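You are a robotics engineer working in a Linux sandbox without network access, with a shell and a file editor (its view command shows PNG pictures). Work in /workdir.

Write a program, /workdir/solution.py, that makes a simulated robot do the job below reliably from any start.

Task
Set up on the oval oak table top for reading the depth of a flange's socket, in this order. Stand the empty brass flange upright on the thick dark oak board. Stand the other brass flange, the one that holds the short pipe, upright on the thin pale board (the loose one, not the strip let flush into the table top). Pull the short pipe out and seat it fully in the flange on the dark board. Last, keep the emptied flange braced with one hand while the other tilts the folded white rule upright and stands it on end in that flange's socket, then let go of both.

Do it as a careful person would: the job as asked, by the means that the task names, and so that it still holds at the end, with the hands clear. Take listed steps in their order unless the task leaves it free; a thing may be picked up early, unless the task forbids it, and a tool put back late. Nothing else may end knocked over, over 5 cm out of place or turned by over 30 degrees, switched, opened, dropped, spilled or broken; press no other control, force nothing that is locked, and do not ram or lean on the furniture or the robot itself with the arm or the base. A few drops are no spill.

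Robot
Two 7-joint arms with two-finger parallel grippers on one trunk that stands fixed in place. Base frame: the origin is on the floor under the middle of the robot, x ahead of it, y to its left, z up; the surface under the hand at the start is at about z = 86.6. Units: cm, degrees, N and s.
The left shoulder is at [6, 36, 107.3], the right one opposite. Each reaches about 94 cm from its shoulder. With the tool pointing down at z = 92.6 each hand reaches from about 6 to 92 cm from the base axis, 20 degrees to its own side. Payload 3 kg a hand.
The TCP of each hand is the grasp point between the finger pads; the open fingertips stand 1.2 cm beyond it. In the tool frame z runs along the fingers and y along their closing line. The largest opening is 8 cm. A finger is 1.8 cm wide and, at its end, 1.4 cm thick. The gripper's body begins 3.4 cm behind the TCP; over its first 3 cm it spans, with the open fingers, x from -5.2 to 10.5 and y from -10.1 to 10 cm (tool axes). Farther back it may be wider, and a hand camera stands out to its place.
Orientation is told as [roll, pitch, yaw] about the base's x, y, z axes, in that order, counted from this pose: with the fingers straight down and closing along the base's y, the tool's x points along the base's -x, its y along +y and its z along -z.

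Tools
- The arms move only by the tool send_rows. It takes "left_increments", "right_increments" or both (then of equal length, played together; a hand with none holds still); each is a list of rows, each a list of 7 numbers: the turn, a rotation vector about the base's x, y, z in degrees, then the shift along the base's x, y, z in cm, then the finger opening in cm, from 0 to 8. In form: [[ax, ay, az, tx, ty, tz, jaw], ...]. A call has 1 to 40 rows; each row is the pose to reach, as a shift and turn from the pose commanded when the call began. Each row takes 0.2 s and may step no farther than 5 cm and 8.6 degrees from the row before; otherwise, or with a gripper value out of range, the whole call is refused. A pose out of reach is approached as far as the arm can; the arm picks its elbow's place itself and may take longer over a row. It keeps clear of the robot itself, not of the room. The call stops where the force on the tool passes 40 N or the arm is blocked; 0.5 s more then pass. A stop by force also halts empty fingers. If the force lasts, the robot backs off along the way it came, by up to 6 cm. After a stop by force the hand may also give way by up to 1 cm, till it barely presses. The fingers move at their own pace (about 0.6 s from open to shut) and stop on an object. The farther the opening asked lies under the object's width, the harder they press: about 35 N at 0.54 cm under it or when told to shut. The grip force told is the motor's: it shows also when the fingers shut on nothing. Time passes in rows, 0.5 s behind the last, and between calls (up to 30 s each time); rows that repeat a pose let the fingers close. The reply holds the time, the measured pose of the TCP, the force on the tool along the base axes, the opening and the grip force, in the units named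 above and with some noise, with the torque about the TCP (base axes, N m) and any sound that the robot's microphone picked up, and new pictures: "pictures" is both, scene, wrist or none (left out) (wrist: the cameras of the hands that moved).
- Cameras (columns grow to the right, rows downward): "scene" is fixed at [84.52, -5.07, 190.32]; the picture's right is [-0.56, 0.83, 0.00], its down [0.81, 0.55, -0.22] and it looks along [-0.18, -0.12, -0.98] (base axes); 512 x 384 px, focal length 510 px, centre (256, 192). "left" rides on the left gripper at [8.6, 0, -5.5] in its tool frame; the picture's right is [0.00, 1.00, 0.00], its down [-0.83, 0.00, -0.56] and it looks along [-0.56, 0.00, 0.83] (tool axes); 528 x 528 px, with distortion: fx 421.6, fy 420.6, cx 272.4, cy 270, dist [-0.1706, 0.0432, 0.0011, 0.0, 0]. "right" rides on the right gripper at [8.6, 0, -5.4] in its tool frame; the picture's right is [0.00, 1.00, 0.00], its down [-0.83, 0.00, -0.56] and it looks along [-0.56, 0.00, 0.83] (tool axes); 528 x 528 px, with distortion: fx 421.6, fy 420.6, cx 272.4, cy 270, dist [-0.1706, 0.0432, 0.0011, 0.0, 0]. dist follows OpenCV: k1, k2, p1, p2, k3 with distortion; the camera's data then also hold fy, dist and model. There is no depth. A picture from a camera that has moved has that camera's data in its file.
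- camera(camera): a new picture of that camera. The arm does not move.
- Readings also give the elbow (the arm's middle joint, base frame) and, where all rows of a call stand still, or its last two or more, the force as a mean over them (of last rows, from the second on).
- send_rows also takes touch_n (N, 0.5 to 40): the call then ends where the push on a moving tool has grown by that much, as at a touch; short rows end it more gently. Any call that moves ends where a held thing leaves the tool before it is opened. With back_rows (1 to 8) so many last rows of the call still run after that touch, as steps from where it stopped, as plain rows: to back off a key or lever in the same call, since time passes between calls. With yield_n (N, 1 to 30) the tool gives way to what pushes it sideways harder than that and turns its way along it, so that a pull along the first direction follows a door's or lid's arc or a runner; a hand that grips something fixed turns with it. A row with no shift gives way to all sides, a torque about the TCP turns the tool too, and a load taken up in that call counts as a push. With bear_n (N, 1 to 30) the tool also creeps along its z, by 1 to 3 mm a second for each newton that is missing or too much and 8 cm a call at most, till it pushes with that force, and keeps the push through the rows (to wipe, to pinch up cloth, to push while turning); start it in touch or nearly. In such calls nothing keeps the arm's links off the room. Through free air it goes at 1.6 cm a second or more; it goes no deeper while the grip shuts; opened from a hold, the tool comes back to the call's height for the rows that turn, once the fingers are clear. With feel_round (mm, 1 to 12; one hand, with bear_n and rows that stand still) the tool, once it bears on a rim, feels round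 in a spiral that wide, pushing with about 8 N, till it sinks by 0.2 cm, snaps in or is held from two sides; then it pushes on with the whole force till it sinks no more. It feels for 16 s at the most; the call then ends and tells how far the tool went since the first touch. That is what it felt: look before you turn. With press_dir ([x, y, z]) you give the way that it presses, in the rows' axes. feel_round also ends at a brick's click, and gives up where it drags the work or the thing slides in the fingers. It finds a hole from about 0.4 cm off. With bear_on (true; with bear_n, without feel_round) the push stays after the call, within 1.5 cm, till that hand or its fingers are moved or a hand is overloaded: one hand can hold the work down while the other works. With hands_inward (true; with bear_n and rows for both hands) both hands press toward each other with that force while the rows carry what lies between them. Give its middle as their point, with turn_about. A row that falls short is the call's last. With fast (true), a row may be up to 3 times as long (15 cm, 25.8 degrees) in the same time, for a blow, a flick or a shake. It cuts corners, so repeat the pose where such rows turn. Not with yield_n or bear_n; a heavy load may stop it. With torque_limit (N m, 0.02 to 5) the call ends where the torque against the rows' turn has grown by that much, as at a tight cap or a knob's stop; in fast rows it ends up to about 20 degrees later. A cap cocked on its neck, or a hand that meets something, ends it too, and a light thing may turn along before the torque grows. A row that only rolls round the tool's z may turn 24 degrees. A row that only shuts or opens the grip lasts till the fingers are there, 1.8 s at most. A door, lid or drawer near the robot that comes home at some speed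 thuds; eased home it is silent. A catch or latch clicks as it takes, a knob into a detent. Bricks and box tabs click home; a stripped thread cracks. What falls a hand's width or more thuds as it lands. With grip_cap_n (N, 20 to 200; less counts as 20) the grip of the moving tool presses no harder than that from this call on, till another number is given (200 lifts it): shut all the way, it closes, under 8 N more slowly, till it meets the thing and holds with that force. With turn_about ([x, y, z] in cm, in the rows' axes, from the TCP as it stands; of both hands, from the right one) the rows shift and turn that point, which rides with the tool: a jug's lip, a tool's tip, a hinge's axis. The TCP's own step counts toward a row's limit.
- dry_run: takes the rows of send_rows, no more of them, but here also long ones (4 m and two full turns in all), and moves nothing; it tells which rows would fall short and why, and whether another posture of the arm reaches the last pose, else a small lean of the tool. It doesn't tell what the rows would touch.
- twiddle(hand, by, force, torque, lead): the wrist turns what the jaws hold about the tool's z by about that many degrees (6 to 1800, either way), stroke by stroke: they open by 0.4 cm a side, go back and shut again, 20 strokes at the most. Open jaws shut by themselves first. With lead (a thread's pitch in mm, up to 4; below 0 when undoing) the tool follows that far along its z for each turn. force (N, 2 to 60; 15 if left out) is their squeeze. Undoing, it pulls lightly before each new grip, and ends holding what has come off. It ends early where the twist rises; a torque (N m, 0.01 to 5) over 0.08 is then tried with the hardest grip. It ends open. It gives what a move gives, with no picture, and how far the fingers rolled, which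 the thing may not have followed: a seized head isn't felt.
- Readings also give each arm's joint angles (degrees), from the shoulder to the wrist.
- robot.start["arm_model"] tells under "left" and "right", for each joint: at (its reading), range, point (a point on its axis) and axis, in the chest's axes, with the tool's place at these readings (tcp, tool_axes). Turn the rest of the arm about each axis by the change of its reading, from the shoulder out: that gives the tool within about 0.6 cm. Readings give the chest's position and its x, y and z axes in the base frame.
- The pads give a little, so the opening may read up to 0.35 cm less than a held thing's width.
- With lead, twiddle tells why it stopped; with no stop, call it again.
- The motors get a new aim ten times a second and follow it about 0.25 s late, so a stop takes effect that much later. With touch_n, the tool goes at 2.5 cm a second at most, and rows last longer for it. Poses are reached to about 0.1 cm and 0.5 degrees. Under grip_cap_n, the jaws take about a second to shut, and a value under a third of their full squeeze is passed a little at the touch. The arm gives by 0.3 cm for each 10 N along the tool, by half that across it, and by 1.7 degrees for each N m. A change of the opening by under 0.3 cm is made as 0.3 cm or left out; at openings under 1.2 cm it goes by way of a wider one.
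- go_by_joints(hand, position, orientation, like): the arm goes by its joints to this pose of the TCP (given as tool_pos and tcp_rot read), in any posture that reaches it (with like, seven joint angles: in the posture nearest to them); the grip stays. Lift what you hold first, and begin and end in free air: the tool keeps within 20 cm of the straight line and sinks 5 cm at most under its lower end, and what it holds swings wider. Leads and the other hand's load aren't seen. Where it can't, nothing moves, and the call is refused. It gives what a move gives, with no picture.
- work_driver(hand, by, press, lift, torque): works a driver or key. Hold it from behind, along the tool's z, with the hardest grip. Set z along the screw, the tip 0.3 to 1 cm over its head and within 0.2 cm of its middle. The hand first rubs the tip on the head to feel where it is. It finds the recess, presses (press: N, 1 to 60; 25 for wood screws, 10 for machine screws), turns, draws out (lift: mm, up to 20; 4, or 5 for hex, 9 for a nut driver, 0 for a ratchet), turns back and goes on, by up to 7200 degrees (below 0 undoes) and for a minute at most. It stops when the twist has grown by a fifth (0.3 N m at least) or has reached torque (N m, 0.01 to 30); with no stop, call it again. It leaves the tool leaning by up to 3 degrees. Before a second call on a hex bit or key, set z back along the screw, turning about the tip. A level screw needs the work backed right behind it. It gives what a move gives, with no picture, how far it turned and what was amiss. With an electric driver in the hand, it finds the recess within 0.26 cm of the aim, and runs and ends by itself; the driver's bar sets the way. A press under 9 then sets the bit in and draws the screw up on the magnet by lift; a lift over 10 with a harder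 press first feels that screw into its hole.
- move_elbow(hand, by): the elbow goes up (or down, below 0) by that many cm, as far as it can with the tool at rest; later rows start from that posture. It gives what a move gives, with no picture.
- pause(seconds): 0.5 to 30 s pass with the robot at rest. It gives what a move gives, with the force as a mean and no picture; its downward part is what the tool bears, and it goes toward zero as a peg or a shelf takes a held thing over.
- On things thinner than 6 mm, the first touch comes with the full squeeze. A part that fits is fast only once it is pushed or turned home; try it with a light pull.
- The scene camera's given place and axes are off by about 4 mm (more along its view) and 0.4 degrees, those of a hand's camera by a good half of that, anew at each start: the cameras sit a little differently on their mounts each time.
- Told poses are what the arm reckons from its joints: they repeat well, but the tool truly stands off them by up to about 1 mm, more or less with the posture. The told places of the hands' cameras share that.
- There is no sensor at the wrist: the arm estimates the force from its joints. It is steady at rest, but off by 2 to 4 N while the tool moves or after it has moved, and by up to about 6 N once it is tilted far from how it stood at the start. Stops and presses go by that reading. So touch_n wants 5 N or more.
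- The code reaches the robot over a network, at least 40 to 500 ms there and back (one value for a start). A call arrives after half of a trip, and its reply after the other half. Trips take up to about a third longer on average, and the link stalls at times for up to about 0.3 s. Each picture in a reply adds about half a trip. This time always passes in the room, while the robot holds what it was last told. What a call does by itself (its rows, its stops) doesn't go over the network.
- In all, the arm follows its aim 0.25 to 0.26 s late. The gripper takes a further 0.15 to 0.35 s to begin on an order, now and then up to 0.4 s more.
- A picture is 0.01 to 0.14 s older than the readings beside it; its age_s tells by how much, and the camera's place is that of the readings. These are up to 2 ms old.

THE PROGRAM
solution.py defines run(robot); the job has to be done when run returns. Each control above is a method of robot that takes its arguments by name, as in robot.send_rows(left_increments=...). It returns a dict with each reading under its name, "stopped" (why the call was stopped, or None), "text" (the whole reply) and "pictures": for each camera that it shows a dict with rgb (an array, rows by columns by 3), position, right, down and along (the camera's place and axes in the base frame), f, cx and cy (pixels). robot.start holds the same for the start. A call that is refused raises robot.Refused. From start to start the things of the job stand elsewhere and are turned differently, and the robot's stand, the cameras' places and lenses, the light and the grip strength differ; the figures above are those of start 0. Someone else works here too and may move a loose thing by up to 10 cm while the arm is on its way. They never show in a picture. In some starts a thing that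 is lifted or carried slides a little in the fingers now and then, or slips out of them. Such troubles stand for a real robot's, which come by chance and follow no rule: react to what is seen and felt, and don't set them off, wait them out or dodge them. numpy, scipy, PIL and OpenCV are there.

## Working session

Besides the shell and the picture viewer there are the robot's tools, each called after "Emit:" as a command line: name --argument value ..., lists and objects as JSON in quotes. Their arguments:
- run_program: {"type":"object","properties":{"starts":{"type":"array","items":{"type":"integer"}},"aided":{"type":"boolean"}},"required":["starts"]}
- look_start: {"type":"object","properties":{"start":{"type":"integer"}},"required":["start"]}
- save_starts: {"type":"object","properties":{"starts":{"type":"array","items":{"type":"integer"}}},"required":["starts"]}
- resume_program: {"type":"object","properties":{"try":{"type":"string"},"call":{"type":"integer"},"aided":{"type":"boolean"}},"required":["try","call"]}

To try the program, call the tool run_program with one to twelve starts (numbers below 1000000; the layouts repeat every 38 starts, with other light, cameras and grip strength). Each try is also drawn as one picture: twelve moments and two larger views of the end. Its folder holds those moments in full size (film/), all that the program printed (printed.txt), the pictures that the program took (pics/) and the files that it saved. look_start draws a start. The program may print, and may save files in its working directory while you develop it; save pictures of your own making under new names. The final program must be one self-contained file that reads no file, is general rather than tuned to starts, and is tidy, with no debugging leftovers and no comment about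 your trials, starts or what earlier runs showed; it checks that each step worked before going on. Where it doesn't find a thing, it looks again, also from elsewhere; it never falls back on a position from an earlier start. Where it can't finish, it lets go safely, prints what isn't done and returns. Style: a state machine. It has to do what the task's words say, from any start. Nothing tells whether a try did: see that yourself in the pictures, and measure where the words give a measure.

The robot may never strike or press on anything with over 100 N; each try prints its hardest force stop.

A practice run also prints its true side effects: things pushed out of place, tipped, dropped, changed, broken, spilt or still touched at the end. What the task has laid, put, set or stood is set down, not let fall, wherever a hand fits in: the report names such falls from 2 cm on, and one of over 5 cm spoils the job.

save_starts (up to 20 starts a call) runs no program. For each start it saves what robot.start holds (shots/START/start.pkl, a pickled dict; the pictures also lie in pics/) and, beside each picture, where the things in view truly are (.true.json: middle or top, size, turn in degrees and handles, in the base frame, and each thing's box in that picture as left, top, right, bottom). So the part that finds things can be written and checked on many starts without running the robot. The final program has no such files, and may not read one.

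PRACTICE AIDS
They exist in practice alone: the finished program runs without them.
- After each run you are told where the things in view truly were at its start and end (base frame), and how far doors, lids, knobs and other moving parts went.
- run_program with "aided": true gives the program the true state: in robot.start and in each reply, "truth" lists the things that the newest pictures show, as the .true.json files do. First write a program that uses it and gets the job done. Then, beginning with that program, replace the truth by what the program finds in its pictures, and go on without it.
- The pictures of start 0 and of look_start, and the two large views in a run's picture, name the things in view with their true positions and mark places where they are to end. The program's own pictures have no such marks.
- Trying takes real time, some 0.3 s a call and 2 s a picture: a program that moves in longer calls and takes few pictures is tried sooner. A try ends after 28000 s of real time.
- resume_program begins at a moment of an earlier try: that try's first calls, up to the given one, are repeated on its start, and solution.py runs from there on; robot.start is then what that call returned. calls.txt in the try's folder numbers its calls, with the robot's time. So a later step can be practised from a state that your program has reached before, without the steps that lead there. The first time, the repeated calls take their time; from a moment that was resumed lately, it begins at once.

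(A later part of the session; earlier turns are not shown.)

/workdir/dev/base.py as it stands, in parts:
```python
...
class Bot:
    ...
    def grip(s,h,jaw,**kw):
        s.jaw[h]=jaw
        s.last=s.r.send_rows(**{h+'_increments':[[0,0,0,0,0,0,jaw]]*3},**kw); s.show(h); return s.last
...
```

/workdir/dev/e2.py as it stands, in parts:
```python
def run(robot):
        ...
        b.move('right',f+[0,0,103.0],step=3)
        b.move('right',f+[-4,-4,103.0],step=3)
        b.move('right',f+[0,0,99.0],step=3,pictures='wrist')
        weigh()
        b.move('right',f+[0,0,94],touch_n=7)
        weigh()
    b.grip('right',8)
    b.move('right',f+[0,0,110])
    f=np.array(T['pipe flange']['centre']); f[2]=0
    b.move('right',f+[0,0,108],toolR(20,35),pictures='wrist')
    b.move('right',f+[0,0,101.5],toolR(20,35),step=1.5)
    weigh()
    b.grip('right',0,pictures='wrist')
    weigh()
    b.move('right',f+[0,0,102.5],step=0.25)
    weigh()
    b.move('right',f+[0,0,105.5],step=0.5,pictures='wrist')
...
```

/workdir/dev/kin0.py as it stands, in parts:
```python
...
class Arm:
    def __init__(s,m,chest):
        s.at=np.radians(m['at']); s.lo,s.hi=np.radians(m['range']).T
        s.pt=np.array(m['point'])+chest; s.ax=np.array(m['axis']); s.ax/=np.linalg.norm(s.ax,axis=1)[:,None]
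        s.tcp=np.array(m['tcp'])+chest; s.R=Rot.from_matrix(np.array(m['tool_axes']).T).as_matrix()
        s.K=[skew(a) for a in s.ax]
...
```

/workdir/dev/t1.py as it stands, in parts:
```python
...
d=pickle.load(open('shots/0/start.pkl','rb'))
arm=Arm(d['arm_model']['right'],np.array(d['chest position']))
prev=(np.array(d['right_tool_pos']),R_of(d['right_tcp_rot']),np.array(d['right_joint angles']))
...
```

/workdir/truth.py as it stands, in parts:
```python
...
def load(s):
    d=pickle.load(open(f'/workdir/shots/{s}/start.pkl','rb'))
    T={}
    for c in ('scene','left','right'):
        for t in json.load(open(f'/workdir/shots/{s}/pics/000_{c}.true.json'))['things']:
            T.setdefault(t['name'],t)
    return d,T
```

View /workdir/view/a.png

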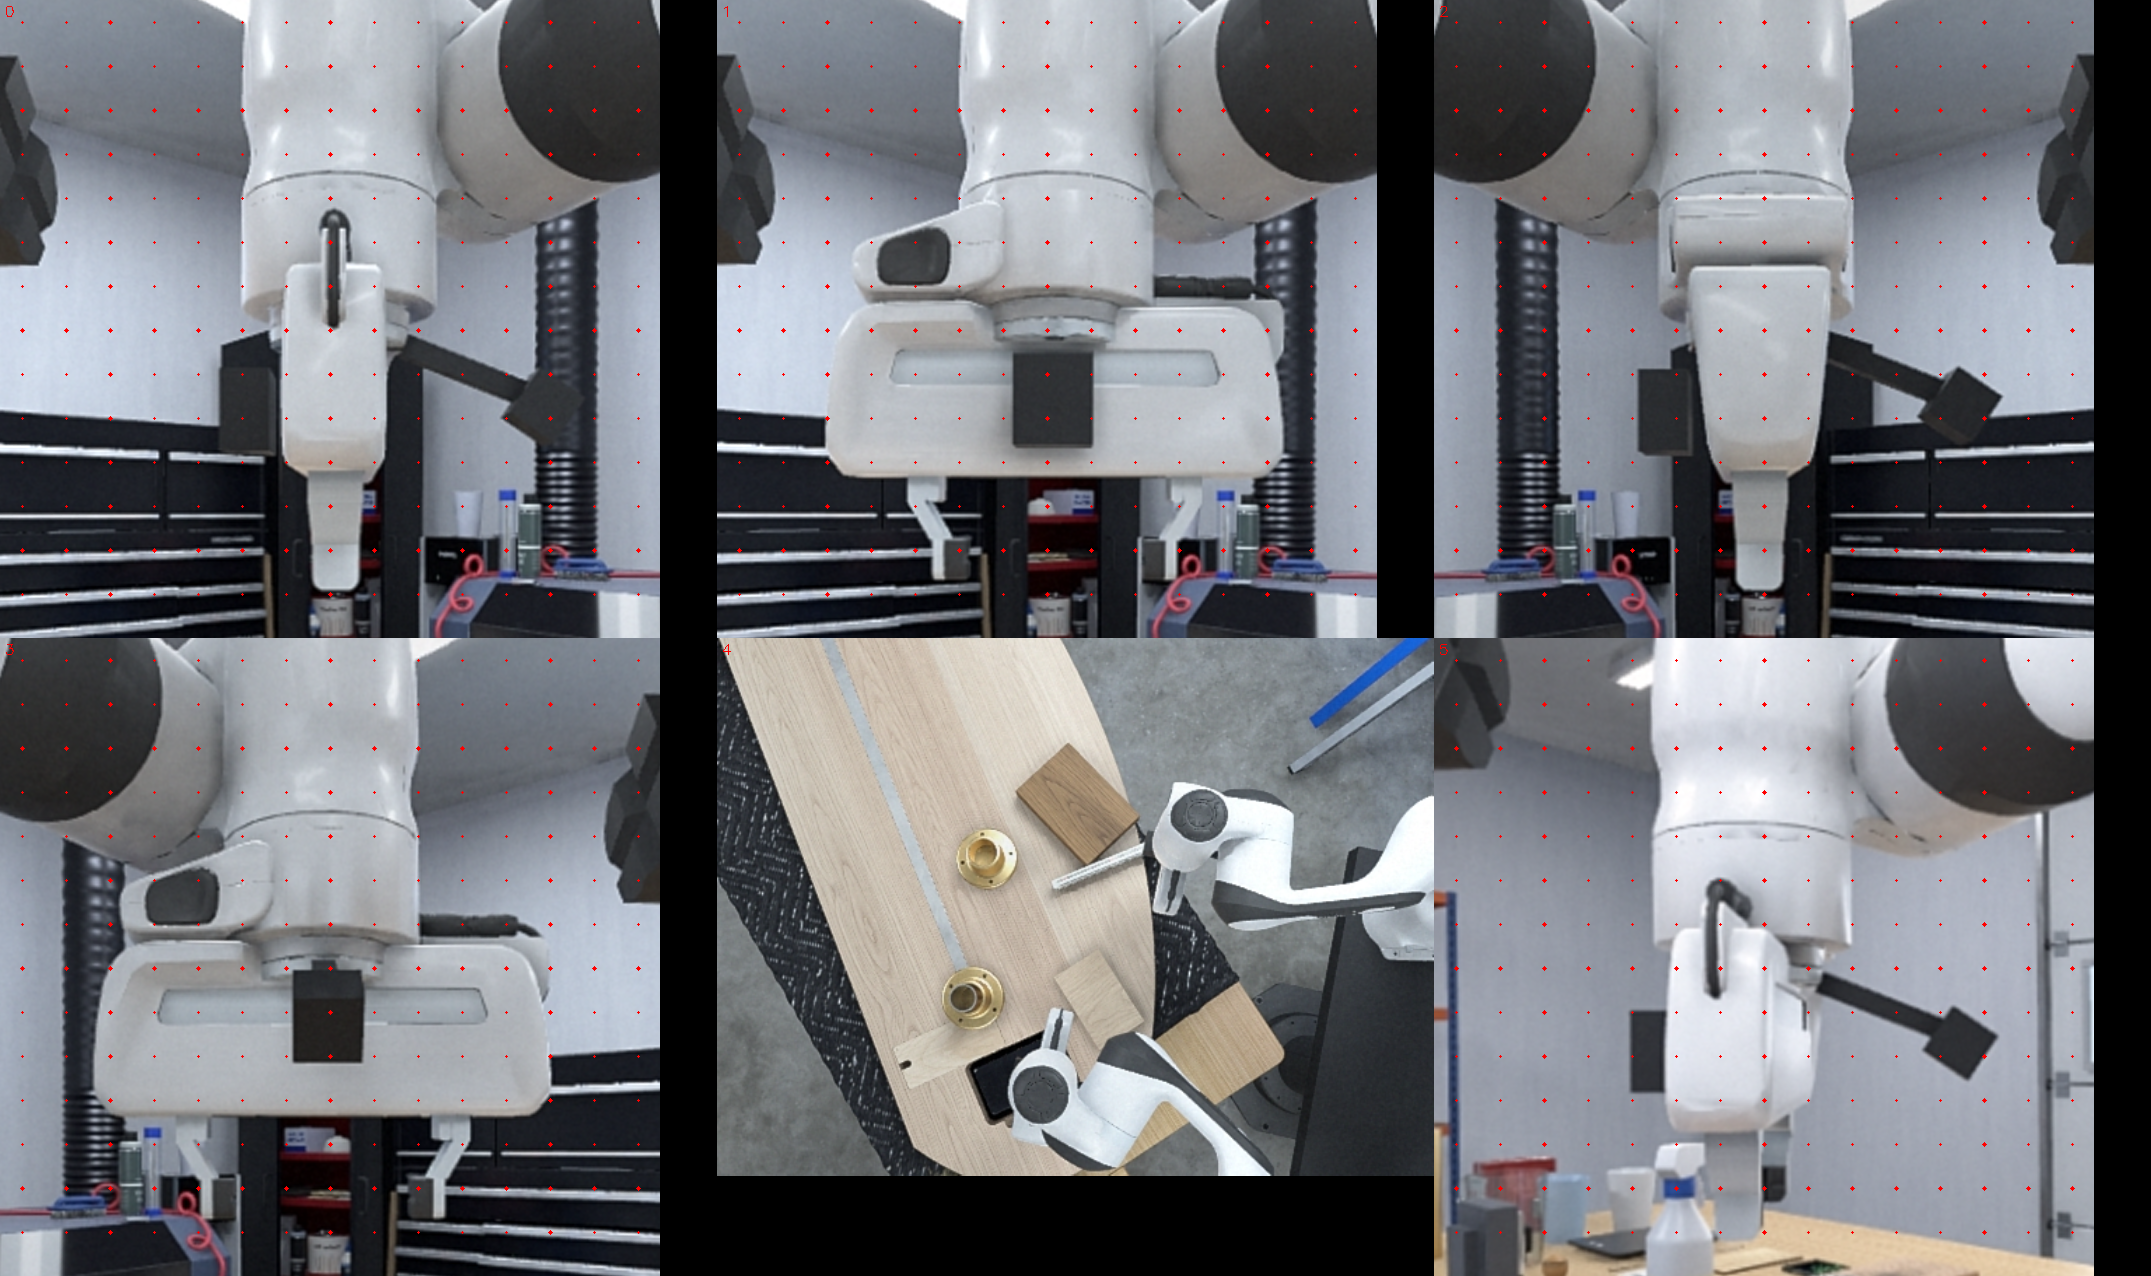

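```bash
cd /workdir && cat > dev/p1_geo.py <<'E'
"""Set up two brass flanges, a short pipe and a folded rule for reading a socket's depth.

A state machine drives the job. Things are found by fitting their edges in the pictures,
and every move is planned on a model of the arms before it is sent. Units: cm, degrees, N.
"""
import itertools
import math
from dataclasses import dataclass

import cv2
import numpy as np

# ---------------------------------------------------------------- the things of the job

SPARE, HOLDER, PIPE, RULE = "empty flange", "pipe flange", "short pipe", "folded rule"
DARK, PALE = "dark board", "pale board"

TABLE_Z = 90.4
PLATE_RADIUS, PLATE_HEIGHT = 5.95, 0.95
HUB_RADIUS, BORE_RADIUS, FLANGE_HEIGHT, SOCKET_DEPTH = 3.3, 2.55, 6.5, 5.62
PIPE_RADIUS, PIPE_LENGTH = 2.4, 11.7

# Half sizes. A thing's frame lies at its middle, with z up when it stands as the job wants it.
HALF = {
    SPARE: np.array([PLATE_RADIUS, PLATE_RADIUS, FLANGE_HEIGHT / 2]),
    HOLDER: np.array([PLATE_RADIUS, PLATE_RADIUS, FLANGE_HEIGHT / 2]),
    PIPE: np.array([PIPE_RADIUS, PIPE_RADIUS, PIPE_LENGTH / 2]),
    RULE: np.array([1.7, 0.85, 11.75]),
    DARK: np.array([10.0, 7.0, 1.9]),
    PALE: np.array([8.0, 5.0, 0.6]),
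}

# Round things as stacked cylinders: (radius, foot, top).
FLANGE_STACK = [(PLATE_RADIUS, -FLANGE_HEIGHT / 2, PLATE_HEIGHT - FLANGE_HEIGHT / 2),
                (HUB_RADIUS, -FLANGE_HEIGHT / 2, FLANGE_HEIGHT / 2)]
STACKS = {SPARE: FLANGE_STACK, HOLDER: FLANGE_STACK,
          PIPE: [(PIPE_RADIUS, -PIPE_LENGTH / 2, PIPE_LENGTH / 2)]}

# The steps in their order: what goes on or into what.
STEPS = [(SPARE, DARK), (HOLDER, PALE), (PIPE, SPARE), (RULE, HOLDER)]


# ---------------------------------------------------------------- geometry
# Poses are 4 x 4 matrices; all helpers also take stacks of them.

X, Y, Z = np.eye(3)
FINGERS_DOWN = np.diag([-1.0, 1.0, -1.0])


def length(v):
    return np.sqrt(np.einsum("...i,...i->...", v, v))


def unit(v):
    return v / np.maximum(length(v), 1e-9)[..., None]


def rotation(vector):
    """Matrix of a rotation vector in degrees."""
    v = np.radians(np.asarray(vector, float))
    angle = length(v)[..., None, None]
    k = np.cross(np.eye(3), unit(v)[..., None, :])
    return np.eye(3) + np.sin(angle) * k + (1 - np.cos(angle)) * (k @ k)


def turn(axis, degrees):
    return rotation(np.asarray(degrees, float)[..., None] * axis)


def rotation_vector(R):
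    v = np.stack([R[..., 2, 1] - R[..., 1, 2], R[..., 0, 2] - R[..., 2, 0],
                  R[..., 1, 0] - R[..., 0, 1]], -1)
    angle = np.arctan2(length(v), np.trace(R, axis1=-2, axis2=-1) - 1)
    return unit(v) * np.degrees(angle)[..., None]


def pose(R=np.eye(3), p=np.zeros(3)):
    R, p = np.asarray(R, float), np.asarray(p, float)
    T = np.zeros(np.broadcast_shapes(R.shape[:-2], p.shape[:-1]) + (4, 4))
    T[..., :3, :3], T[..., :3, 3], T[..., 3, 3] = R, p, 1
    return T


def axes(T):
    return T[..., :3, :3]


def place(T):
    return T[..., :3, 3]


def inverse(T):
    R = axes(T).swapaxes(-1, -2)
    return pose(R, -np.einsum("...ij,...j->...i", R, place(T)))


def apply(T, points):
    return points @ axes(T).swapaxes(-1, -2) + place(T)[..., None, :]


def shifted(T, by):
    return pose(axes(T), place(T) + by)


def difference(A, B):
    """Rotation vector and shift that lead from pose A to pose B, in base axes."""
    return rotation_vector(axes(B) @ axes(A).swapaxes(-1, -2)), place(B) - place(A)


def tilt_of(T):
    return np.degrees(np.arccos(np.clip(T[..., 2, 2], -1, 1)))


def righting(T):
    """Rotation vector of the shortest turn that brings a pose's z upright."""
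    return unit(np.cross(T[..., :3, 2], Z)) * tilt_of(T)[..., None]


def leg(A, B, step, angle_step, eased=False):
    """Poses from A (left out) to B on a straight way, along a new axis before the matrices."""
    spin, shift = difference(A, B)
    steps = max(length(shift).max() / step, length(spin).max() / angle_step)
    count = max(1, math.ceil(steps * (1.3 if eased else 1)))
    u = np.arange(1, count + 1) / count
    if eased:
        u = u - 0.3 * np.sin(2 * np.pi * u) / (2 * np.pi)
    u = u[:, None]
    return pose(rotation(u * spin[..., None, :]) @ axes(A)[..., None, :, :],
                place(A)[..., None, :] + u * shift[..., None, :])


def legs(keys, step=3.0, angle_step=12.0):
    """A path through key poses, and for each of its poses the number of its leg."""
    parts = [leg(a, b, step, angle_step) for a, b in zip(keys, keys[1:])]
    numbers = np.concatenate([np.full(part.shape[-3], i) for i, part in enumerate(parts)])
    return np.concatenate(parts, -3), numbers


def tool_axes(heading, tilt, camera_up):
    """Fingers leaning by tilt from straight down toward heading, closing level."""
    return (turn(Z, heading) @ turn(Y, -np.asarray(tilt, float)) @ FINGERS_DOWN
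            @ turn(Z, 180.0 * np.asarray(camera_up)))


def from_told(position, angles):
    roll, pitch, yaw = angles
    return pose(turn(Z, yaw) @ turn(Y, pitch) @ turn(X, roll) @ FINGERS_DOWN, position)


def to_told(T):
    R = axes(T) @ FINGERS_DOWN
    angles = [math.atan2(R[2, 1], R[2, 2]), math.asin(np.clip(-R[2, 0], -1, 1)),
              math.atan2(R[1, 0], R[0, 0])]
    return place(T).tolist(), np.degrees(angles).tolist()


def ring(radius, z, count):
    a = np.arange(count) * 2 * np.pi / count
    return np.stack([radius * np.cos(a), radius * np.sin(a), np.full(count, z)], -1)


def grid(*values):
    return np.array(list(itertools.product(*values)), float)


def distance_to(name, T, points):
    """Signed distance from points to a thing that stands at T."""
    local = (points - place(T)) @ axes(T)
    if name not in STACKS:
        d = np.abs(local) - HALF[name]
        return length(np.maximum(d, 0)) + np.minimum(d.max(-1), 0)
    radial = np.hypot(local[..., 0], local[..., 1])
    best = np.inf
    for radius, foot, top in STACKS[name]:
        dr, dz = radial - radius, np.abs(local[..., 2] - (foot + top) / 2) - (top - foot) / 2
        d = np.hypot(np.maximum(dr, 0), np.maximum(dz, 0)) + np.minimum(np.maximum(dr, dz), 0)
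        best = np.minimum(best, d)
    return best


def skin(name):
    """Points over a thing's surface, in its own frame."""
    half = HALF[name]
    if name not in STACKS:
        return grid(*[np.linspace(-h, h, max(2, round(h * 0.8))) for h in half])
    points = [np.array([[0, 0, -half[2]], [0, 0, half[2]]])]
    for radius, foot, top in STACKS[name]:
        for z in np.linspace(foot, top, max(2, round((top - foot) / 3))):
            points.append(ring(radius, z, round(radius * 2.7)))
    return np.concatenate(points)


SKIN = {name: skin(name) for name in HALF}


def seat(name, base, base_pose):
    """Pose of a thing that stands on a board or on the floor of a flange's socket."""
    level = HALF[base][2] - (SOCKET_DEPTH if base in STACKS else 0)
    return base_pose @ pose(p=(level + HALF[name][2]) * Z)


def foot_of(name, T):
    """Middle of a thing's lower end."""
    return place(T) - HALF[name][2] * T[:3, 2] * np.sign(T[2, 2])


def in_socket(name, T, flange_pose):
    """Whether a thing's lower end lies inside a flange's socket."""
    x, y, z = apply(inverse(flange_pose), foot_of(name, T)[None])[0]
    return math.hypot(x, y) < BORE_RADIUS and abs(z) < FLANGE_HEIGHT / 2 and abs(T[2, 2]) > 0.7
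E
cat > dev/p2_arm.py <<'E'


# ---------------------------------------------------------------- model of an arm

# The right hand as balls (x, y, z, radius) in its tool frame; the left one is its mirror image.
HAND_BALLS = np.array(
    [(0, y, z, 1.85) for y in np.linspace(-8.4, 8.4, 9) for z in (-5.25, -7.4, -9.5)]
    + [(x, y, -3.9, 0.5) for x in (-0.95, 0.95) for y in (-9, -1.5, 0, 1.5, 9)]
    + [(-4, y, z, 1.6) for y in (-0.6, 0.6) for z in (-5.6, -7)]
    + [(4.5, 0, -8.7, 0.9), (6.5, 0, -7.9, 0.9), (9.4, 0, -6.5, 2.05)]
    + [(-1.2, -6.5, -13, 2.5), (1.2, -6.5, -13, 2.5), (0, 7.5, -11.5, 1.6)]
    + [(0, 0, -13.6, 5.0), (0, 0, -17.5, 4.7), (0, 0, -21.5, 4.8), (0, 0, -25, 5.0)])
# A finger as balls (x, y beyond the pad's face, z, radius).
FINGER_BALLS = np.array([(-0.3, 0.7, 0.55, 0.75), (0.3, 0.7, 0.55, 0.75),
                         (0, 1.2, -1.2, 1.0), (0, 1.7, -2.8, 1.15)])
# The forearm as balls (back from the wrist, to the side of its bracket, radius).
FOREARM_BALLS = np.array([(0, -0.5, 5.5), (0, 4, 5.4), (0, 8, 5.4), (7, 9, 4.0), (13, 8, 3.8),
                          (19, 4.5, 5.5), (25, 0, 6.0), (31, 0, 6.2)])
FINGERS = slice(0, 2 * len(FINGER_BALLS))
LEVER = 20.0          # weighs a turn against a shift in the inverse kinematics
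STRAIGHT_ELBOW = 30.0


class Arm:
    """Kinematics and bulk of one arm, for whole stacks of postures at once."""

    def __init__(self, side, start):
        model = start["arm_model"][side]
        chest = np.array(start["chest position"])
        self.side = side
        self.mirror = 1.0 if side == "right" else -1.0
        self.at = np.array(model["at"])
        self.low, self.high = np.array(model["range"]).T
        self.low[3] = STRAIGHT_ELBOW
        self.points = np.array(model["point"]) + chest
        self.axes = unit(np.array(model["axis"]))
        self.crosses = np.cross(np.eye(3), self.axes[:, None, :])
        u, _, v = np.linalg.svd(np.array(model["tool_axes"]).T)
        self.tool = pose(u @ v, np.array(model["tcp"]) + chest)
        self.shoulder = self.points[0]

    def chain(self, q):
        """Tool poses, and a point and the direction of each joint's axis."""
        angle = np.radians(q - self.at)[..., None, None]
        turns = (np.eye(3) + np.sin(angle) * self.crosses
                 + (1 - np.cos(angle)) * (self.crosses @ self.crosses))
        R, t = np.broadcast_to(np.eye(3), q.shape[:-1] + (3, 3)), 0.0
        points, directions = [], []
        for j in range(7):
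            points.append(R @ self.points[j] + t)
            directions.append(R @ self.axes[j])
            R = R @ turns[..., j, :, :]
            t = points[-1] - R @ self.points[j]
        return pose(R, t) @ self.tool, np.stack(points, -2), np.stack(directions, -2)

    def nudge(self, q, goal):
        """One least-motion step toward a tool pose, as the arm's own control makes it."""
        tool, points, directions = self.chain(q)
        spin, shift = difference(tool, goal)
        error = np.concatenate([shift, LEVER * np.radians(spin)], -1)
        J = np.concatenate([np.cross(directions, place(tool)[..., None, :] - points),
                            LEVER * directions], -1)
        step = J @ np.linalg.solve(J.swapaxes(-1, -2) @ J + np.eye(6), error[..., None])
        step = np.degrees(step[..., 0])
        step *= np.minimum(1, 25 / np.maximum(np.abs(step).max(-1, keepdims=True), 1e-9))
        return q + step, length(error)

    def solve(self, goals):
        """Different postures that reach the goals, and for each the index of its goal."""
        seeds = np.array([(-0.4 * swivel, 25, swivel, 85, roll, 40, 0)
                          for swivel in (-50, 0, 50) for roll in (-110, 0, 110)], float)
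        index = np.repeat(np.arange(len(goals)), len(seeds))
        q = np.tile(seeds, (len(goals), 1))
        q[:, 0] += self.mirror * self.heading_to(place(goals[index]))
        for _ in range(30):
            q, error = self.nudge(q, goals[index])
            q[:, :6] = np.clip(q[:, :6], self.low[:6] + 3, self.high[:6] - 3)
        q[:, 6] = (q[:, 6] - self.low[6]) % 360 + self.low[6]
        good = (error < 0.05) & np.isfinite(self.strain(q))
        q, index = q[good], index[good]
        _, first = np.unique(np.c_[index, np.round(q[:, [2, 4]] / 25)], axis=0, return_index=True)
        return q[first], index[first]

    def track(self, q, path):
        """Postures along tool paths, and the worst strain on each (infinite if it falls short)."""
        postures, worst = [], self.strain(q)
        for k in range(path.shape[-3]):
            before = q
            for _ in range(2):
                q, error = self.nudge(q, path[..., k, :, :])
            lost = (error > 1.2) | (np.abs(q - before).max(-1) > 28)
            worst = np.where(lost, np.inf, np.maximum(worst, self.strain(q)))
            postures.append(q)
        return np.stack(postures, -2), worst

    def strain(self, q):
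        """Cost of a posture: high near a joint's limit or with the elbow swung far round."""
        margin = np.minimum(q - self.low, self.high - q)
        cost = 6 * (np.clip(1 - margin / 22, 0, 1) ** 2).sum(-1) + 0.6 * (q[..., 2] / 60) ** 2
        return np.where(margin.min(-1) < 2, np.inf, cost)

    def heading_to(self, point):
        d = point - self.shoulder
        return np.degrees(np.arctan2(d[..., 1], d[..., 0]))

    def hand_balls(self, jaw):
        """Fingers first, then the rest of the hand, in the tool frame."""
        finger = FINGER_BALLS + [0, jaw / 2, 0, 0]
        return np.concatenate([finger, finger * [1, -1, 1, 1], HAND_BALLS * [1, self.mirror, 1, 1]])

    def balls(self, q, jaw):
        """Centres and radii of the balls that fill the whole arm."""
        tool, points, directions = self.chain(q)
        hand = self.hand_balls(jaw)
        upper, elbow, wrist = points[..., 2:3, :], points[..., 3:4, :], points[..., 4:5, :]
        back, aside, radii = FOREARM_BALLS.T
        forearm = wrist + self.mirror * (aside[:, None] * directions[..., 5:6, :]
                                         - back[:, None] * directions[..., 4:5, :])
        hinge = 4.5 * directions[..., 3:4, :]
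        rest = [elbow + hinge, elbow - hinge, upper, (2 * upper + self.shoulder) / 3,
                (upper + 2 * self.shoulder) / 3]
        return (np.concatenate([apply(tool, hand[:, :3]), forearm] + rest, -2),
                np.concatenate([hand[:, 3], radii, np.full(len(rest), 7.0)]))
E
cat > dev/p3_plan.py <<'E'


# ---------------------------------------------------------------- planning

BACK_OFF = 11.0       # the hand comes and goes along its fingers, over this distance
PERCH_Z = 116.0       # height from which the arm changes its posture
HEADROOM = 2.6        # a carried thing passes this far over others, in case it slides
TIGHTEST = 0.45       # least gap between the robot and a thing that it does not grasp
ARM_GAP = 1.5         # least gap between the two arms
UPSIDE_DOWN = pose(turn(Y, 180.0))


class Trouble(Exception):
    """A step did not go as planned."""


class Room:
    """What a moving arm has to keep clear of: the table, the things and the other arm."""

    def __init__(self, things, other_arm):
        self.things = list(things)
        self.other_arm = other_arm

    def without(self, *names):
        return Room([thing for thing in self.things if thing[0] not in names], self.other_arm)

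    def plus(self, name, T):
        return Room(self.things + [(name, T)], self.other_arm)

    def gap(self, centres, radii=0.0):
        """Smallest gap of each set of balls; gaps over a few centimetres are not exact."""
        radii = np.broadcast_to(radii, centres.shape[:-1])
        under = centres[..., 2] - radii
        gaps = under - TABLE_Z
        for name, T in self.things:
            near = under < apply(T, SKIN[name])[:, 2].max() + 4
            gaps[near] = np.minimum(gaps[near], distance_to(name, T, centres[near]) - radii[near])
        others, sizes = self.other_arm
        reach = radii[..., None] + 9
        near = ((centres > others.min(0) - reach) & (centres < others.max(0) + reach)).all(-1)
        a = centres[near]
        squares = (a * a).sum(1)[:, None] + (others * others).sum(1) - 2 * a @ others.T
        apart = (np.sqrt(np.maximum(squares, 0)) - sizes).min(1, initial=np.inf) - radii[near]
        gaps[near] = np.minimum(gaps[near], apart - ARM_GAP + TIGHTEST)
        return gaps.min(-1)


def crowding(gap):
    """Cost of passing something with this gap."""
    return np.where(gap < TIGHTEST, np.inf, 1.2 * np.clip(2.5 - gap, 0, None) ** 2)


@dataclass
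class Grips:
    """Ways to hold one thing: the tool's pose in the thing's frame, with a cost for each."""
    tool: np.ndarray
    cost: np.ndarray
    width: float
    jaw: float

    @classmethod
    def of(cls, table, cost, width, jaw):
        """From rows of heading, tilt, camera up, height, and set-back from the thing's axis."""
        heading, tilt, camera_up, height, back = table.T
        p = height[:, None] * Z - back[:, None] * (turn(Z, heading) @ X)
        return cls(pose(tool_axes(heading, tilt, camera_up), p), cost, width, jaw)


HEADINGS = np.arange(-180, 180, 15)


def flange_grips(with_pipe):
    """By the hub; a pipe in it leaves room only for a hand that comes from the side."""
    top = FLANGE_HEIGHT / 2
    if with_pipe:
        table = grid(HEADINGS, (58, 64, 70), (1,), (top - 1.3, top - 1.9), (0.55,))
        cost = np.abs(table[:, 1] - 64) / 10 + (table[:, 3] - top + 1.9)
    else:
        shapes = [(0, 2.5, 0), (15, 2.4, 0.05), (30, 2.2, 0.15), (42, 1.9, 0.3), (54, 1.9, 0.45),
                  (66, 1.9, 0.55)]
        table = np.array([(heading, tilt, up, top - depth, back) for heading in HEADINGS
                          for tilt, depth, back in shapes for up in (0, 1)])
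        cost = table[:, 1] / 30 + 0.7 * table[:, 2]
    return Grips.of(table, cost, 2 * HUB_RADIUS, 8.0)


def brace_grips():
    """By the hub with a nearly level hand, which leaves the space over the socket free."""
    table = grid(HEADINGS, (76, 81, 86), (1,), (FLANGE_HEIGHT / 2 - 1.3,), (0.65,))
    return Grips.of(table, np.abs(table[:, 1] - 82) / 8, 2 * HUB_RADIUS, 8.0)


def pipe_grips():
    """By the upper end, or by the side nearer to the middle."""
    shapes = [(0, 2.6, 0), (15, 2.5, 0.05), (28, 2.3, 0.15), (40, 2.0, 0.25), (52, 2.0, 0.4),
              (64, 3.6, 0.5), (76, 3.8, 0.3), (90, 3.8, 0.2)]
    table = np.array([(heading, tilt, up, PIPE_LENGTH / 2 - depth, back) for heading in HEADINGS
                      for tilt, depth, back in shapes for up in (0, 1)])
    return Grips.of(table, table[:, 1] / 25 + 1.5 * table[:, 2], 2 * PIPE_RADIUS, 7.5)


def rule_grips(flat):
    """Across the rule, a little above its middle; across its width only if it lies flat."""
    headings, backs = ((90, 270), (0.7, 0.95)) if flat else ((0, 180), (0.3, 0.7))
    table = grid(headings, (66, 76, 88), (0, 1), (1.0, 3.0, 5.0, 7.0), backs)
    cost = (table[:, 1] - 66) / 25 + 0.5 * table[:, 2] + 0.06 * table[:, 3] ** 2 + table[:, 4]
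    width = 2 * HALF[RULE][0 if flat else 1]
    return Grips.of(table, cost, width, width + 2.4)


@dataclass
class Reach:
    """One way to take hold of a thing."""
    thing: np.ndarray     # its pose, with z toward the end that is to be on top
    grip: np.ndarray
    posture: np.ndarray   # at the grip
    perch: np.ndarray     # the posture to come down from
    cost: float


def way_out(tool):
    """Key poses from a grip back along the fingers and up to the perch."""
    back = tool @ pose(p=-BACK_OFF * Z)
    rise = np.maximum(PERCH_Z - place(back)[..., 2], 1.0)
    return [tool, back, shifted(back, rise[..., None] * Z)]


def find_reaches(arm, room, name, T, grips):
    """All ways in which the arm gets to a grip on a thing, the cheapest first."""
    tools = T @ grips.tool
    hand = arm.hand_balls(grips.jaw)
    centres, radii = apply(tools, hand[:, :3]), hand[:, 3]
    others = room.without(name)
    own = (distance_to(name, T, centres) - radii)[:, FINGERS.stop:].min(-1)
    tips = others.gap(centres[:, FINGERS], radii[FINGERS])
    aside = (np.degrees(np.arctan2(tools[:, 1, 2], tools[:, 0, 2]))
             - arm.heading_to(place(T)) + 180) % 360 - 180
    backward = (np.abs(aside) > 125) & (tools[:, 2, 2] > -0.8)
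    usable = np.flatnonzero((own > 0.15) & (tips > 0.15) & ~backward)
    if not len(usable):
        return []
    q, index = arm.solve(tools[usable])
    index = usable[index]
    if not len(q):
        return []
    path, _ = legs(way_out(tools[index]))
    postures, strain = arm.track(q, path)
    centres, radii = arm.balls(np.concatenate([q[:, None], postures], 1), grips.jaw)
    body = slice(FINGERS.stop, None)
    cost = grips.cost[index] + strain + crowding(others.gap(centres[..., body, :], radii[body]).min(-1))
    cost[others.gap(centres[..., FINGERS, :], radii[FINGERS]).min(-1) < 0.15] = np.inf
    return [Reach(T, grips.tool[index[i]], q[i], postures[i, -1], cost[i])
            for i in np.argsort(cost) if np.isfinite(cost[i])]


def find_routes(room, name, T, goal, rise, lift, yaws, inland):
    """Ways for a thing alone from T to a standing place: lift, three legs across, and down.

    It is turned upright on the middle leg. `lift` frees it from where it is, and `rise` is the
    height over the goal from which it goes down. Returns key poses and a cost for each route.
    """
    lying = tilt_of(T) > 45
    heights = (0.0, 2.5, 5.0, 8.0, 12.0)
    steps = (-16, -8, 0, 8, 16) if lying else (-10, 0, 10)
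    yaw, dx, dy, extra = grid(yaws if lying else (0,), steps, steps, heights).T
    start = place(T) + lift
    hover = goal + rise * Z
    bow = np.stack([dx, dy, 0 * dx], -1)

    def keys_of(yaw, bow, extra):
        low = (start[2] if lying else max(start[2], hover[2])) + extra
        high = np.maximum(low, hover[2] + (extra / 2 if lying else 0))
        points = [start + 0 * bow, (2 * start + hover) / 3 + bow, (start + 2 * hover) / 3 + bow,
                  hover + 0 * bow]
        keys = [T + 0 * pose(p=bow), shifted(T, lift + 0 * bow)]
        for k, point in enumerate(points):
            point[:, 2] = low if k < 2 else high
            R = rotation(righting(T) * (k >= 2)) @ axes(T)
            keys.append(pose(turn(Z, yaw * k / 3) @ R, point))
        return keys + [pose(axes(keys[-1]), goal)]

    keys = keys_of(yaw, bow, extra)
    path, _ = legs(keys[2:-1], 4.0, 20.0)
    gap = room.gap(apply(path, SKIN[name])).min(-1)
    travel = sum(length(place(b) - place(a)) for a, b in zip(keys, keys[1:]))
    astray = length((place(keys[3]) + place(keys[4]))[:, :2] / 2 - inland[:2])
    cost = 0.05 * travel + 0.2 * extra + (0.05 * astray if lying else 0) + 1.5 * np.clip(2.4 - gap, 0, None) ** 2
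    cost[gap < 1.2] = np.inf
    best = [i for value in np.unique(yaw)
            for i in np.argsort(np.where(yaw == value, cost, np.inf))[:3] if yaw[i] == value]
    best = np.array([i for i in best if np.isfinite(cost[i])], int)
    yaw = yaw[best]
    if not lying:
        best, yaw = np.repeat(best, len(yaws)), np.tile(yaws, len(best))
    return np.stack(keys_of(yaw, bow[best], extra[best]), 1), cost[best] + np.abs(yaw) / 150


@dataclass
class Carry:
    """A reach together with the route on which the thing is then carried."""
    reach: Reach
    keys: np.ndarray      # the thing's key poses, from where it is to where it is to stand
    cost: float


def find_carry(arm, room, reaches, routes, jaw, budget=2400):
    """The cheapest pair of a reach and a route that the arm can follow and withdraw from."""
    keys, route_cost = routes
    if not len(reaches) or not len(keys):
        return None
    grips = np.array([reach.grip for reach in reaches])
    r, k = grid(range(len(reaches)), range(len(keys))).astype(int).T
    last = keys[k, -1] @ grips[r]
    aside = (np.degrees(np.arctan2(last[:, 1, 2], last[:, 0, 2]))
             - arm.heading_to(place(last)) + 180) % 360 - 180
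    hand = arm.hand_balls(jaw)[FINGERS.stop:]
    prior = (np.array([reach.cost for reach in reaches])[r] + route_cost[k]
             + (aside / 90) ** 2 * (1 + last[:, 2, 2]))
    prior[room.gap(apply(last, hand[:, :3]), hand[:, 3]) < TIGHTEST] = np.inf
    order = [i for i in np.argsort(prior)[:budget] if np.isfinite(prior[i])]
    best = None
    for first in range(0, len(order), 300):
        chunk = np.array(order[first:first + 300])
        if best and best.cost < prior[chunk[0]] + 2.0 + first / 300:
            break
        things, held = keys[k[chunk]], grips[r[chunk]]
        carried, _ = legs(list(things.swapaxes(0, 1)))
        leaving, _ = legs(way_out(things[:, -1] @ held)[:2])
        path = np.concatenate([carried @ held[:, None], leaving], 1)
        postures, strain = arm.track(np.array([reaches[i].posture for i in r[chunk]]), path)
        cost = prior[chunk] + strain
        good = np.flatnonzero(np.isfinite(cost))
        if not len(good):
            continue
        centres, radii = arm.balls(postures[good], jaw)
        cost = cost[good] + crowding(room.gap(centres[..., FINGERS.stop:, :], radii[FINGERS.stop:]).min(-1))
        i = np.argmin(cost)
        if np.isfinite(cost[i]) and (best is None or cost[i] < best.cost):
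            best = Carry(reaches[r[chunk[good[i]]]], things[good[i]], cost[i])
    return best
E
cat > dev/t3.py <<'E'
import time,sys
for f in ('p1_geo','p2_arm','p3_plan'): exec(open(f'dev/{f}.py').read())
sys.path.insert(0,'.'); import truth as TR
np.set_printoptions(precision=1,suppress=True,linewidth=200)
def world_of(T):
    c=lambda n:np.array(T[n]['centre'],float)
    W={SPARE:pose(p=c('spare flange')*[1,1,0]+[0,0,93.65]),HOLDER:pose(p=c('pipe flange')*[1,1,0]+[0,0,93.65]),PIPE:pose(p=c('short pipe')),
       DARK:pose(turn(Z,T['dark oak sample']['yaw']+90.),c('dark oak sample')),PALE:pose(turn(Z,T['thin test board']['yaw']),c('thin test board')),
       RULE:pose(turn(Z,T['folding rule']['yaw'])@turn(Y,90.),c('folding rule'))}
    return W
def desc(T):
    z=T[:3,2]; return 'az%.0f tilt%.0f up%d'%(np.degrees(np.arctan2(z[1],z[0])),np.degrees(np.arccos(-z[2])),T[2,0]>0.01)
for s in map(int,sys.argv[1:]):
    d,T=TR.load(s); W=world_of(T); R=Arm('right',d); L=Arm('left',d)
    park=L.balls(np.array([-3.8,-20.,14.7,115.7,5.3,83.5,9.5]),8)
    inland=(place(W[SPARE])+place(W[HOLDER]))/2
    print('start',s)
    for name,base in STEPS:
        t=time.time(); other=park
        if name==RULE:
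            br=find_reaches(L,Room(W.items(),R.balls(np.array([0,-20.,0,115.7,0,83.5,0]),8)).plus(RULE,seat(RULE,HOLDER,W[HOLDER])),HOLDER,W[HOLDER],brace_grips())
            br.sort(key=lambda r:r.cost+2*(1+(r.thing@r.grip)[1,2]))
            print('  brace',len(br),desc(br[0].thing@br[0].grip),br[0].posture,'%.1f'%br[0].cost); other=L.balls(br[0].posture,6.6)
        room=Room(W.items(),other); goal=place(seat(name,base,W[base]))
        g={SPARE:flange_grips(False),HOLDER:flange_grips(True),PIPE:pipe_grips(),RULE:rule_grips(False)}[name]
        riders=[PIPE] if name==HOLDER else []
        for Tn in ([W[name],W[name]@UPSIDE_DOWN] if name==RULE else [W[name]]):
            re=find_reaches(R,room.without(*riders),name,Tn,g)
            lift=(SOCKET_DEPTH*(name==PIPE)+HEADROOM)*Z; rise=HEADROOM+SOCKET_DEPTH*(base in STACKS)
            rest=room.without(name,*riders)
            routes=find_routes(rest,name,Tn,goal,rise,lift,np.arange(-270,271,30.) if name==RULE else np.arange(-75,76,15.),inland)
            c=find_carry(R,rest,re,routes,g.width)
            if c is None: print('  ',name,'NONE',len(re),len(routes[0]))
            else: print('  ',name,len(re),len(routes[0]),desc(Tn@c.reach.grip),'->',desc(c.keys[-1]@c.reach.grip),'h%.1f'%c.reach.grip[2,3],c.reach.posture,'cost %.1f %.1f'%(c.reach.cost,c.cost),place(c.keys[3]),'%.1fs'%(time.time()-t))
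        W[name]=pose(p=goal)
        if name==HOLDER: W[PIPE]=seat(PIPE,HOLDER,W[HOLDER])
E
python3 dev/t3.py 0 5 25 33 36 4 11
```

```text
start 0
   empty flange 551 33 az0 tilt0 up0 -> az0 tilt0 up0 h0.8 [14.1 31.8  0.1 92.3 -0.1 55.9 -0.8] cost 0.0 1.3 [ 75.4 -24.3 100. ] 1.0s
   pipe flange 140 33 az45 tilt64 up1 -> az45 tilt64 up1 h1.4 [ 18.6  48.3   6.8  75.4 103.7  17.7  60.9] cost 0.5 2.0 [76.3 -5.2 97.4] 0.5s
   short pipe 1052 33 az0 tilt0 up0 -> az0 tilt0 up0 h3.2 [ 20.7  14.2   6.4 108.4  -1.9  57.5 -32.1] cost 0.0 6.1 [ 67.4 -17.2 109.2] 1.7s
  brace 45 az-105 tilt76 up1 [14.4 36.5 12.3 97.9 80.6 68.7 48.5] 2.8
   folded rule NONE 196 0
   folded rule NONE 200 0
start 5
   empty flange 489 33 az0 tilt15 up0 -> az0 tilt15 up0 h0.9 [20.7 33.2 -4.6 94.5 -3.  38.1 19.3] cost 0.5 2.0 [ 79.5 -21.5 100. ] 0.7s
   pipe flange 118 33 az0 tilt64 up1 -> az0 tilt64 up1 h1.9 [ 23.7  57.7  -0.4  60.7 -90.5  20.8 -78.3] cost 0.7 2.3 [79.8 -1.6 97.4] 0.3s
   short pipe 918 33 az30 tilt15 up0 -> az30 tilt15 up0 h3.3 [ 27.4  15.5   0.6 110.9   0.6  38.6  -2.4] cost 0.6 3.3 [ 71.4 -14.4 109.2] 1.4s
  brace 43 az-105 tilt76 up1 [10.5 39.5 11.9 93.  76.7 72.3 50.5] 2.8
   folded rule NONE 160 0
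   folded rule NONE 21 0
start 25
   empty flange NONE 478 33
   pipe flange 124 33 az45 tilt64 up1 -> az45 tilt64 up1 h1.9 [23.5 57.8  2.7 60.5 90.5 16.9 78.3] cost 0.6 2.2 [79.8 -1.6 97.4] 0.3s
   short pipe NONE 934 33
  brace 51 az-105 tilt76 up1 [10.6 39.4 11.9 93.1 76.7 72.3 50.4] 2.8
   folded rule NONE 188 0
   folded rule NONE 158 0
start 33
   empty flange 570 33 az0 tilt0 up0 -> az0 tilt0 up0 h0.8 [  12.6   31.9    1.9   92.3   -1.2   55.9 -150.1] cost 0.0 1.6 [ 73.6 -26.7 100. ] 1.1s
   pipe flange 78 33 az-15 tilt64 up1 -> az-15 tilt64 up1 h1.9 [ 25.5  48.5   1.4  75.2 -91.7  37.1 -67.8] cost 0.7 3.1 [76.3 -5.2 99.9] 0.6s
   short pipe 1046 33 az0 tilt0 up0 -> az0 tilt0 up0 h3.2 [ 22.8  14.1   4.1 108.4  -1.2  57.5 -17.5] cost 0.0 2.8 [ 65.6 -19.6 109.2] 1.6s
  brace 35 az-90 tilt76 up1 [ 27.7  29.7  -0.4 107.6 100.9  61.4  43.3] 3.2
   folded rule NONE 0 0
   folded rule NONE 0 0
start 36
   empty flange 217 33 az-30 tilt15 up0 -> az-30 tilt15 up0 h0.9 [ 12.   39.4   3.4  82.5 -17.   48.5  54.7] cost 0.5 2.1 [ 81.4 -26.4 100. ] 0.6s
   pipe flange 60 33 az45 tilt64 up1 -> az45 tilt64 up1 h1.4 [22.7 64.2 -3.3 51.2 86.2 22.6 86. ] cost 0.5 2.3 [73.4 -5.2 97.4] 0.2s
   short pipe 905 33 az30 tilt15 up0 -> az30 tilt15 up0 h3.3 [ 21.9  18.2   2.  106.9   1.6  40.   -7.4] cost 0.6 3.4 [ 73.4 -19.3 109.2] 1.4s
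  brace 41 az-105 tilt76 up1 [23.  47.  -1.9 79.5 83.6 77.3 55.2] 2.8
   folded rule 127 9 az45 tilt24 up0 -> az-15 tilt66 up1 h5.0 [ 18.6  13.3  -8.1 129.6  42.7  22.4 -71.6] cost 2.7 10.8 [ 67.6 -25.6  99.7] 3.8s
   folded rule 60 9 az-135 tilt14 up0 -> az-15 tilt76 up1 h1.0 [ -35.4   59.5   71.9   90.1  -58.2   88.5 -179.7] cost 3.1 14.6 [ 67.6 -25.6  99.7] 7.4s
start 4
   empty flange 51 33 az0 tilt30 up0 -> az0 tilt30 up0 h1.0 [10.2 64.2 -4.3 45.8 -1.1 40.4 10. ] cost 1.5 4.4 [ 87.6 -29.  100. ] 0.5s
   pipe flange 123 33 az0 tilt64 up1 -> az-15 tilt64 up1 h1.9 [ 23.7  57.6  -0.5  60.7 -90.6  20.8 -78.3] cost 0.7 3.3 [79.8 -1.6 99.9] 0.5s
   short pipe 919 33 az0 tilt0 up0 -> az0 tilt0 up0 h3.2 [ 24.5  22.5   4.   96.1  -1.8  61.5 -15.9] cost 0.0 2.7 [ 67.8 -16.2 109.2] 1.7s
  brace 32 az-105 tilt76 up1 [10.5 39.6 11.9 92.9 76.7 72.3 50.6] 2.8
   folded rule 209 9 az103 tilt14 up0 -> az-17 tilt76 up1 h5.0 [  22.2   15.9  -12.5  120.4   24.    47.3 -109.8] cost 3.1 12.5 [ 53.9 -13.8  99.7] 4.3s
   folded rule NONE 84 9
start 11
   empty flange 508 33 az0 tilt0 up0 -> az0 tilt0 up0 h0.8 [10.3 37.   0.7 83.6 -0.5 59.4 -3.9] cost 0.0 1.7 [ 77.  -30.7 100. ] 0.9s
   pipe flange 146 33 az45 tilt64 up1 -> az45 tilt64 up1 h1.4 [17.8 52.1  2.6 69.9 96.8 22.  68.8] cost 0.5 2.0 [79.8 -8.7 97.4] 0.3s
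   short pipe 1029 33 az0 tilt0 up0 -> az0 tilt0 up0 h3.2 [ 17.3  17.    5.5 104.2  -1.9  58.8 -21.4] cost 0.0 2.8 [ 69.  -23.6 109.2] 1.0s
  brace 46 az-105 tilt76 up1 [27.1 43.4 -1.8 85.4 86.5 73.7 53.1] 2.8
   folded rule NONE 193 0
   folded rule NONE 261 0
```

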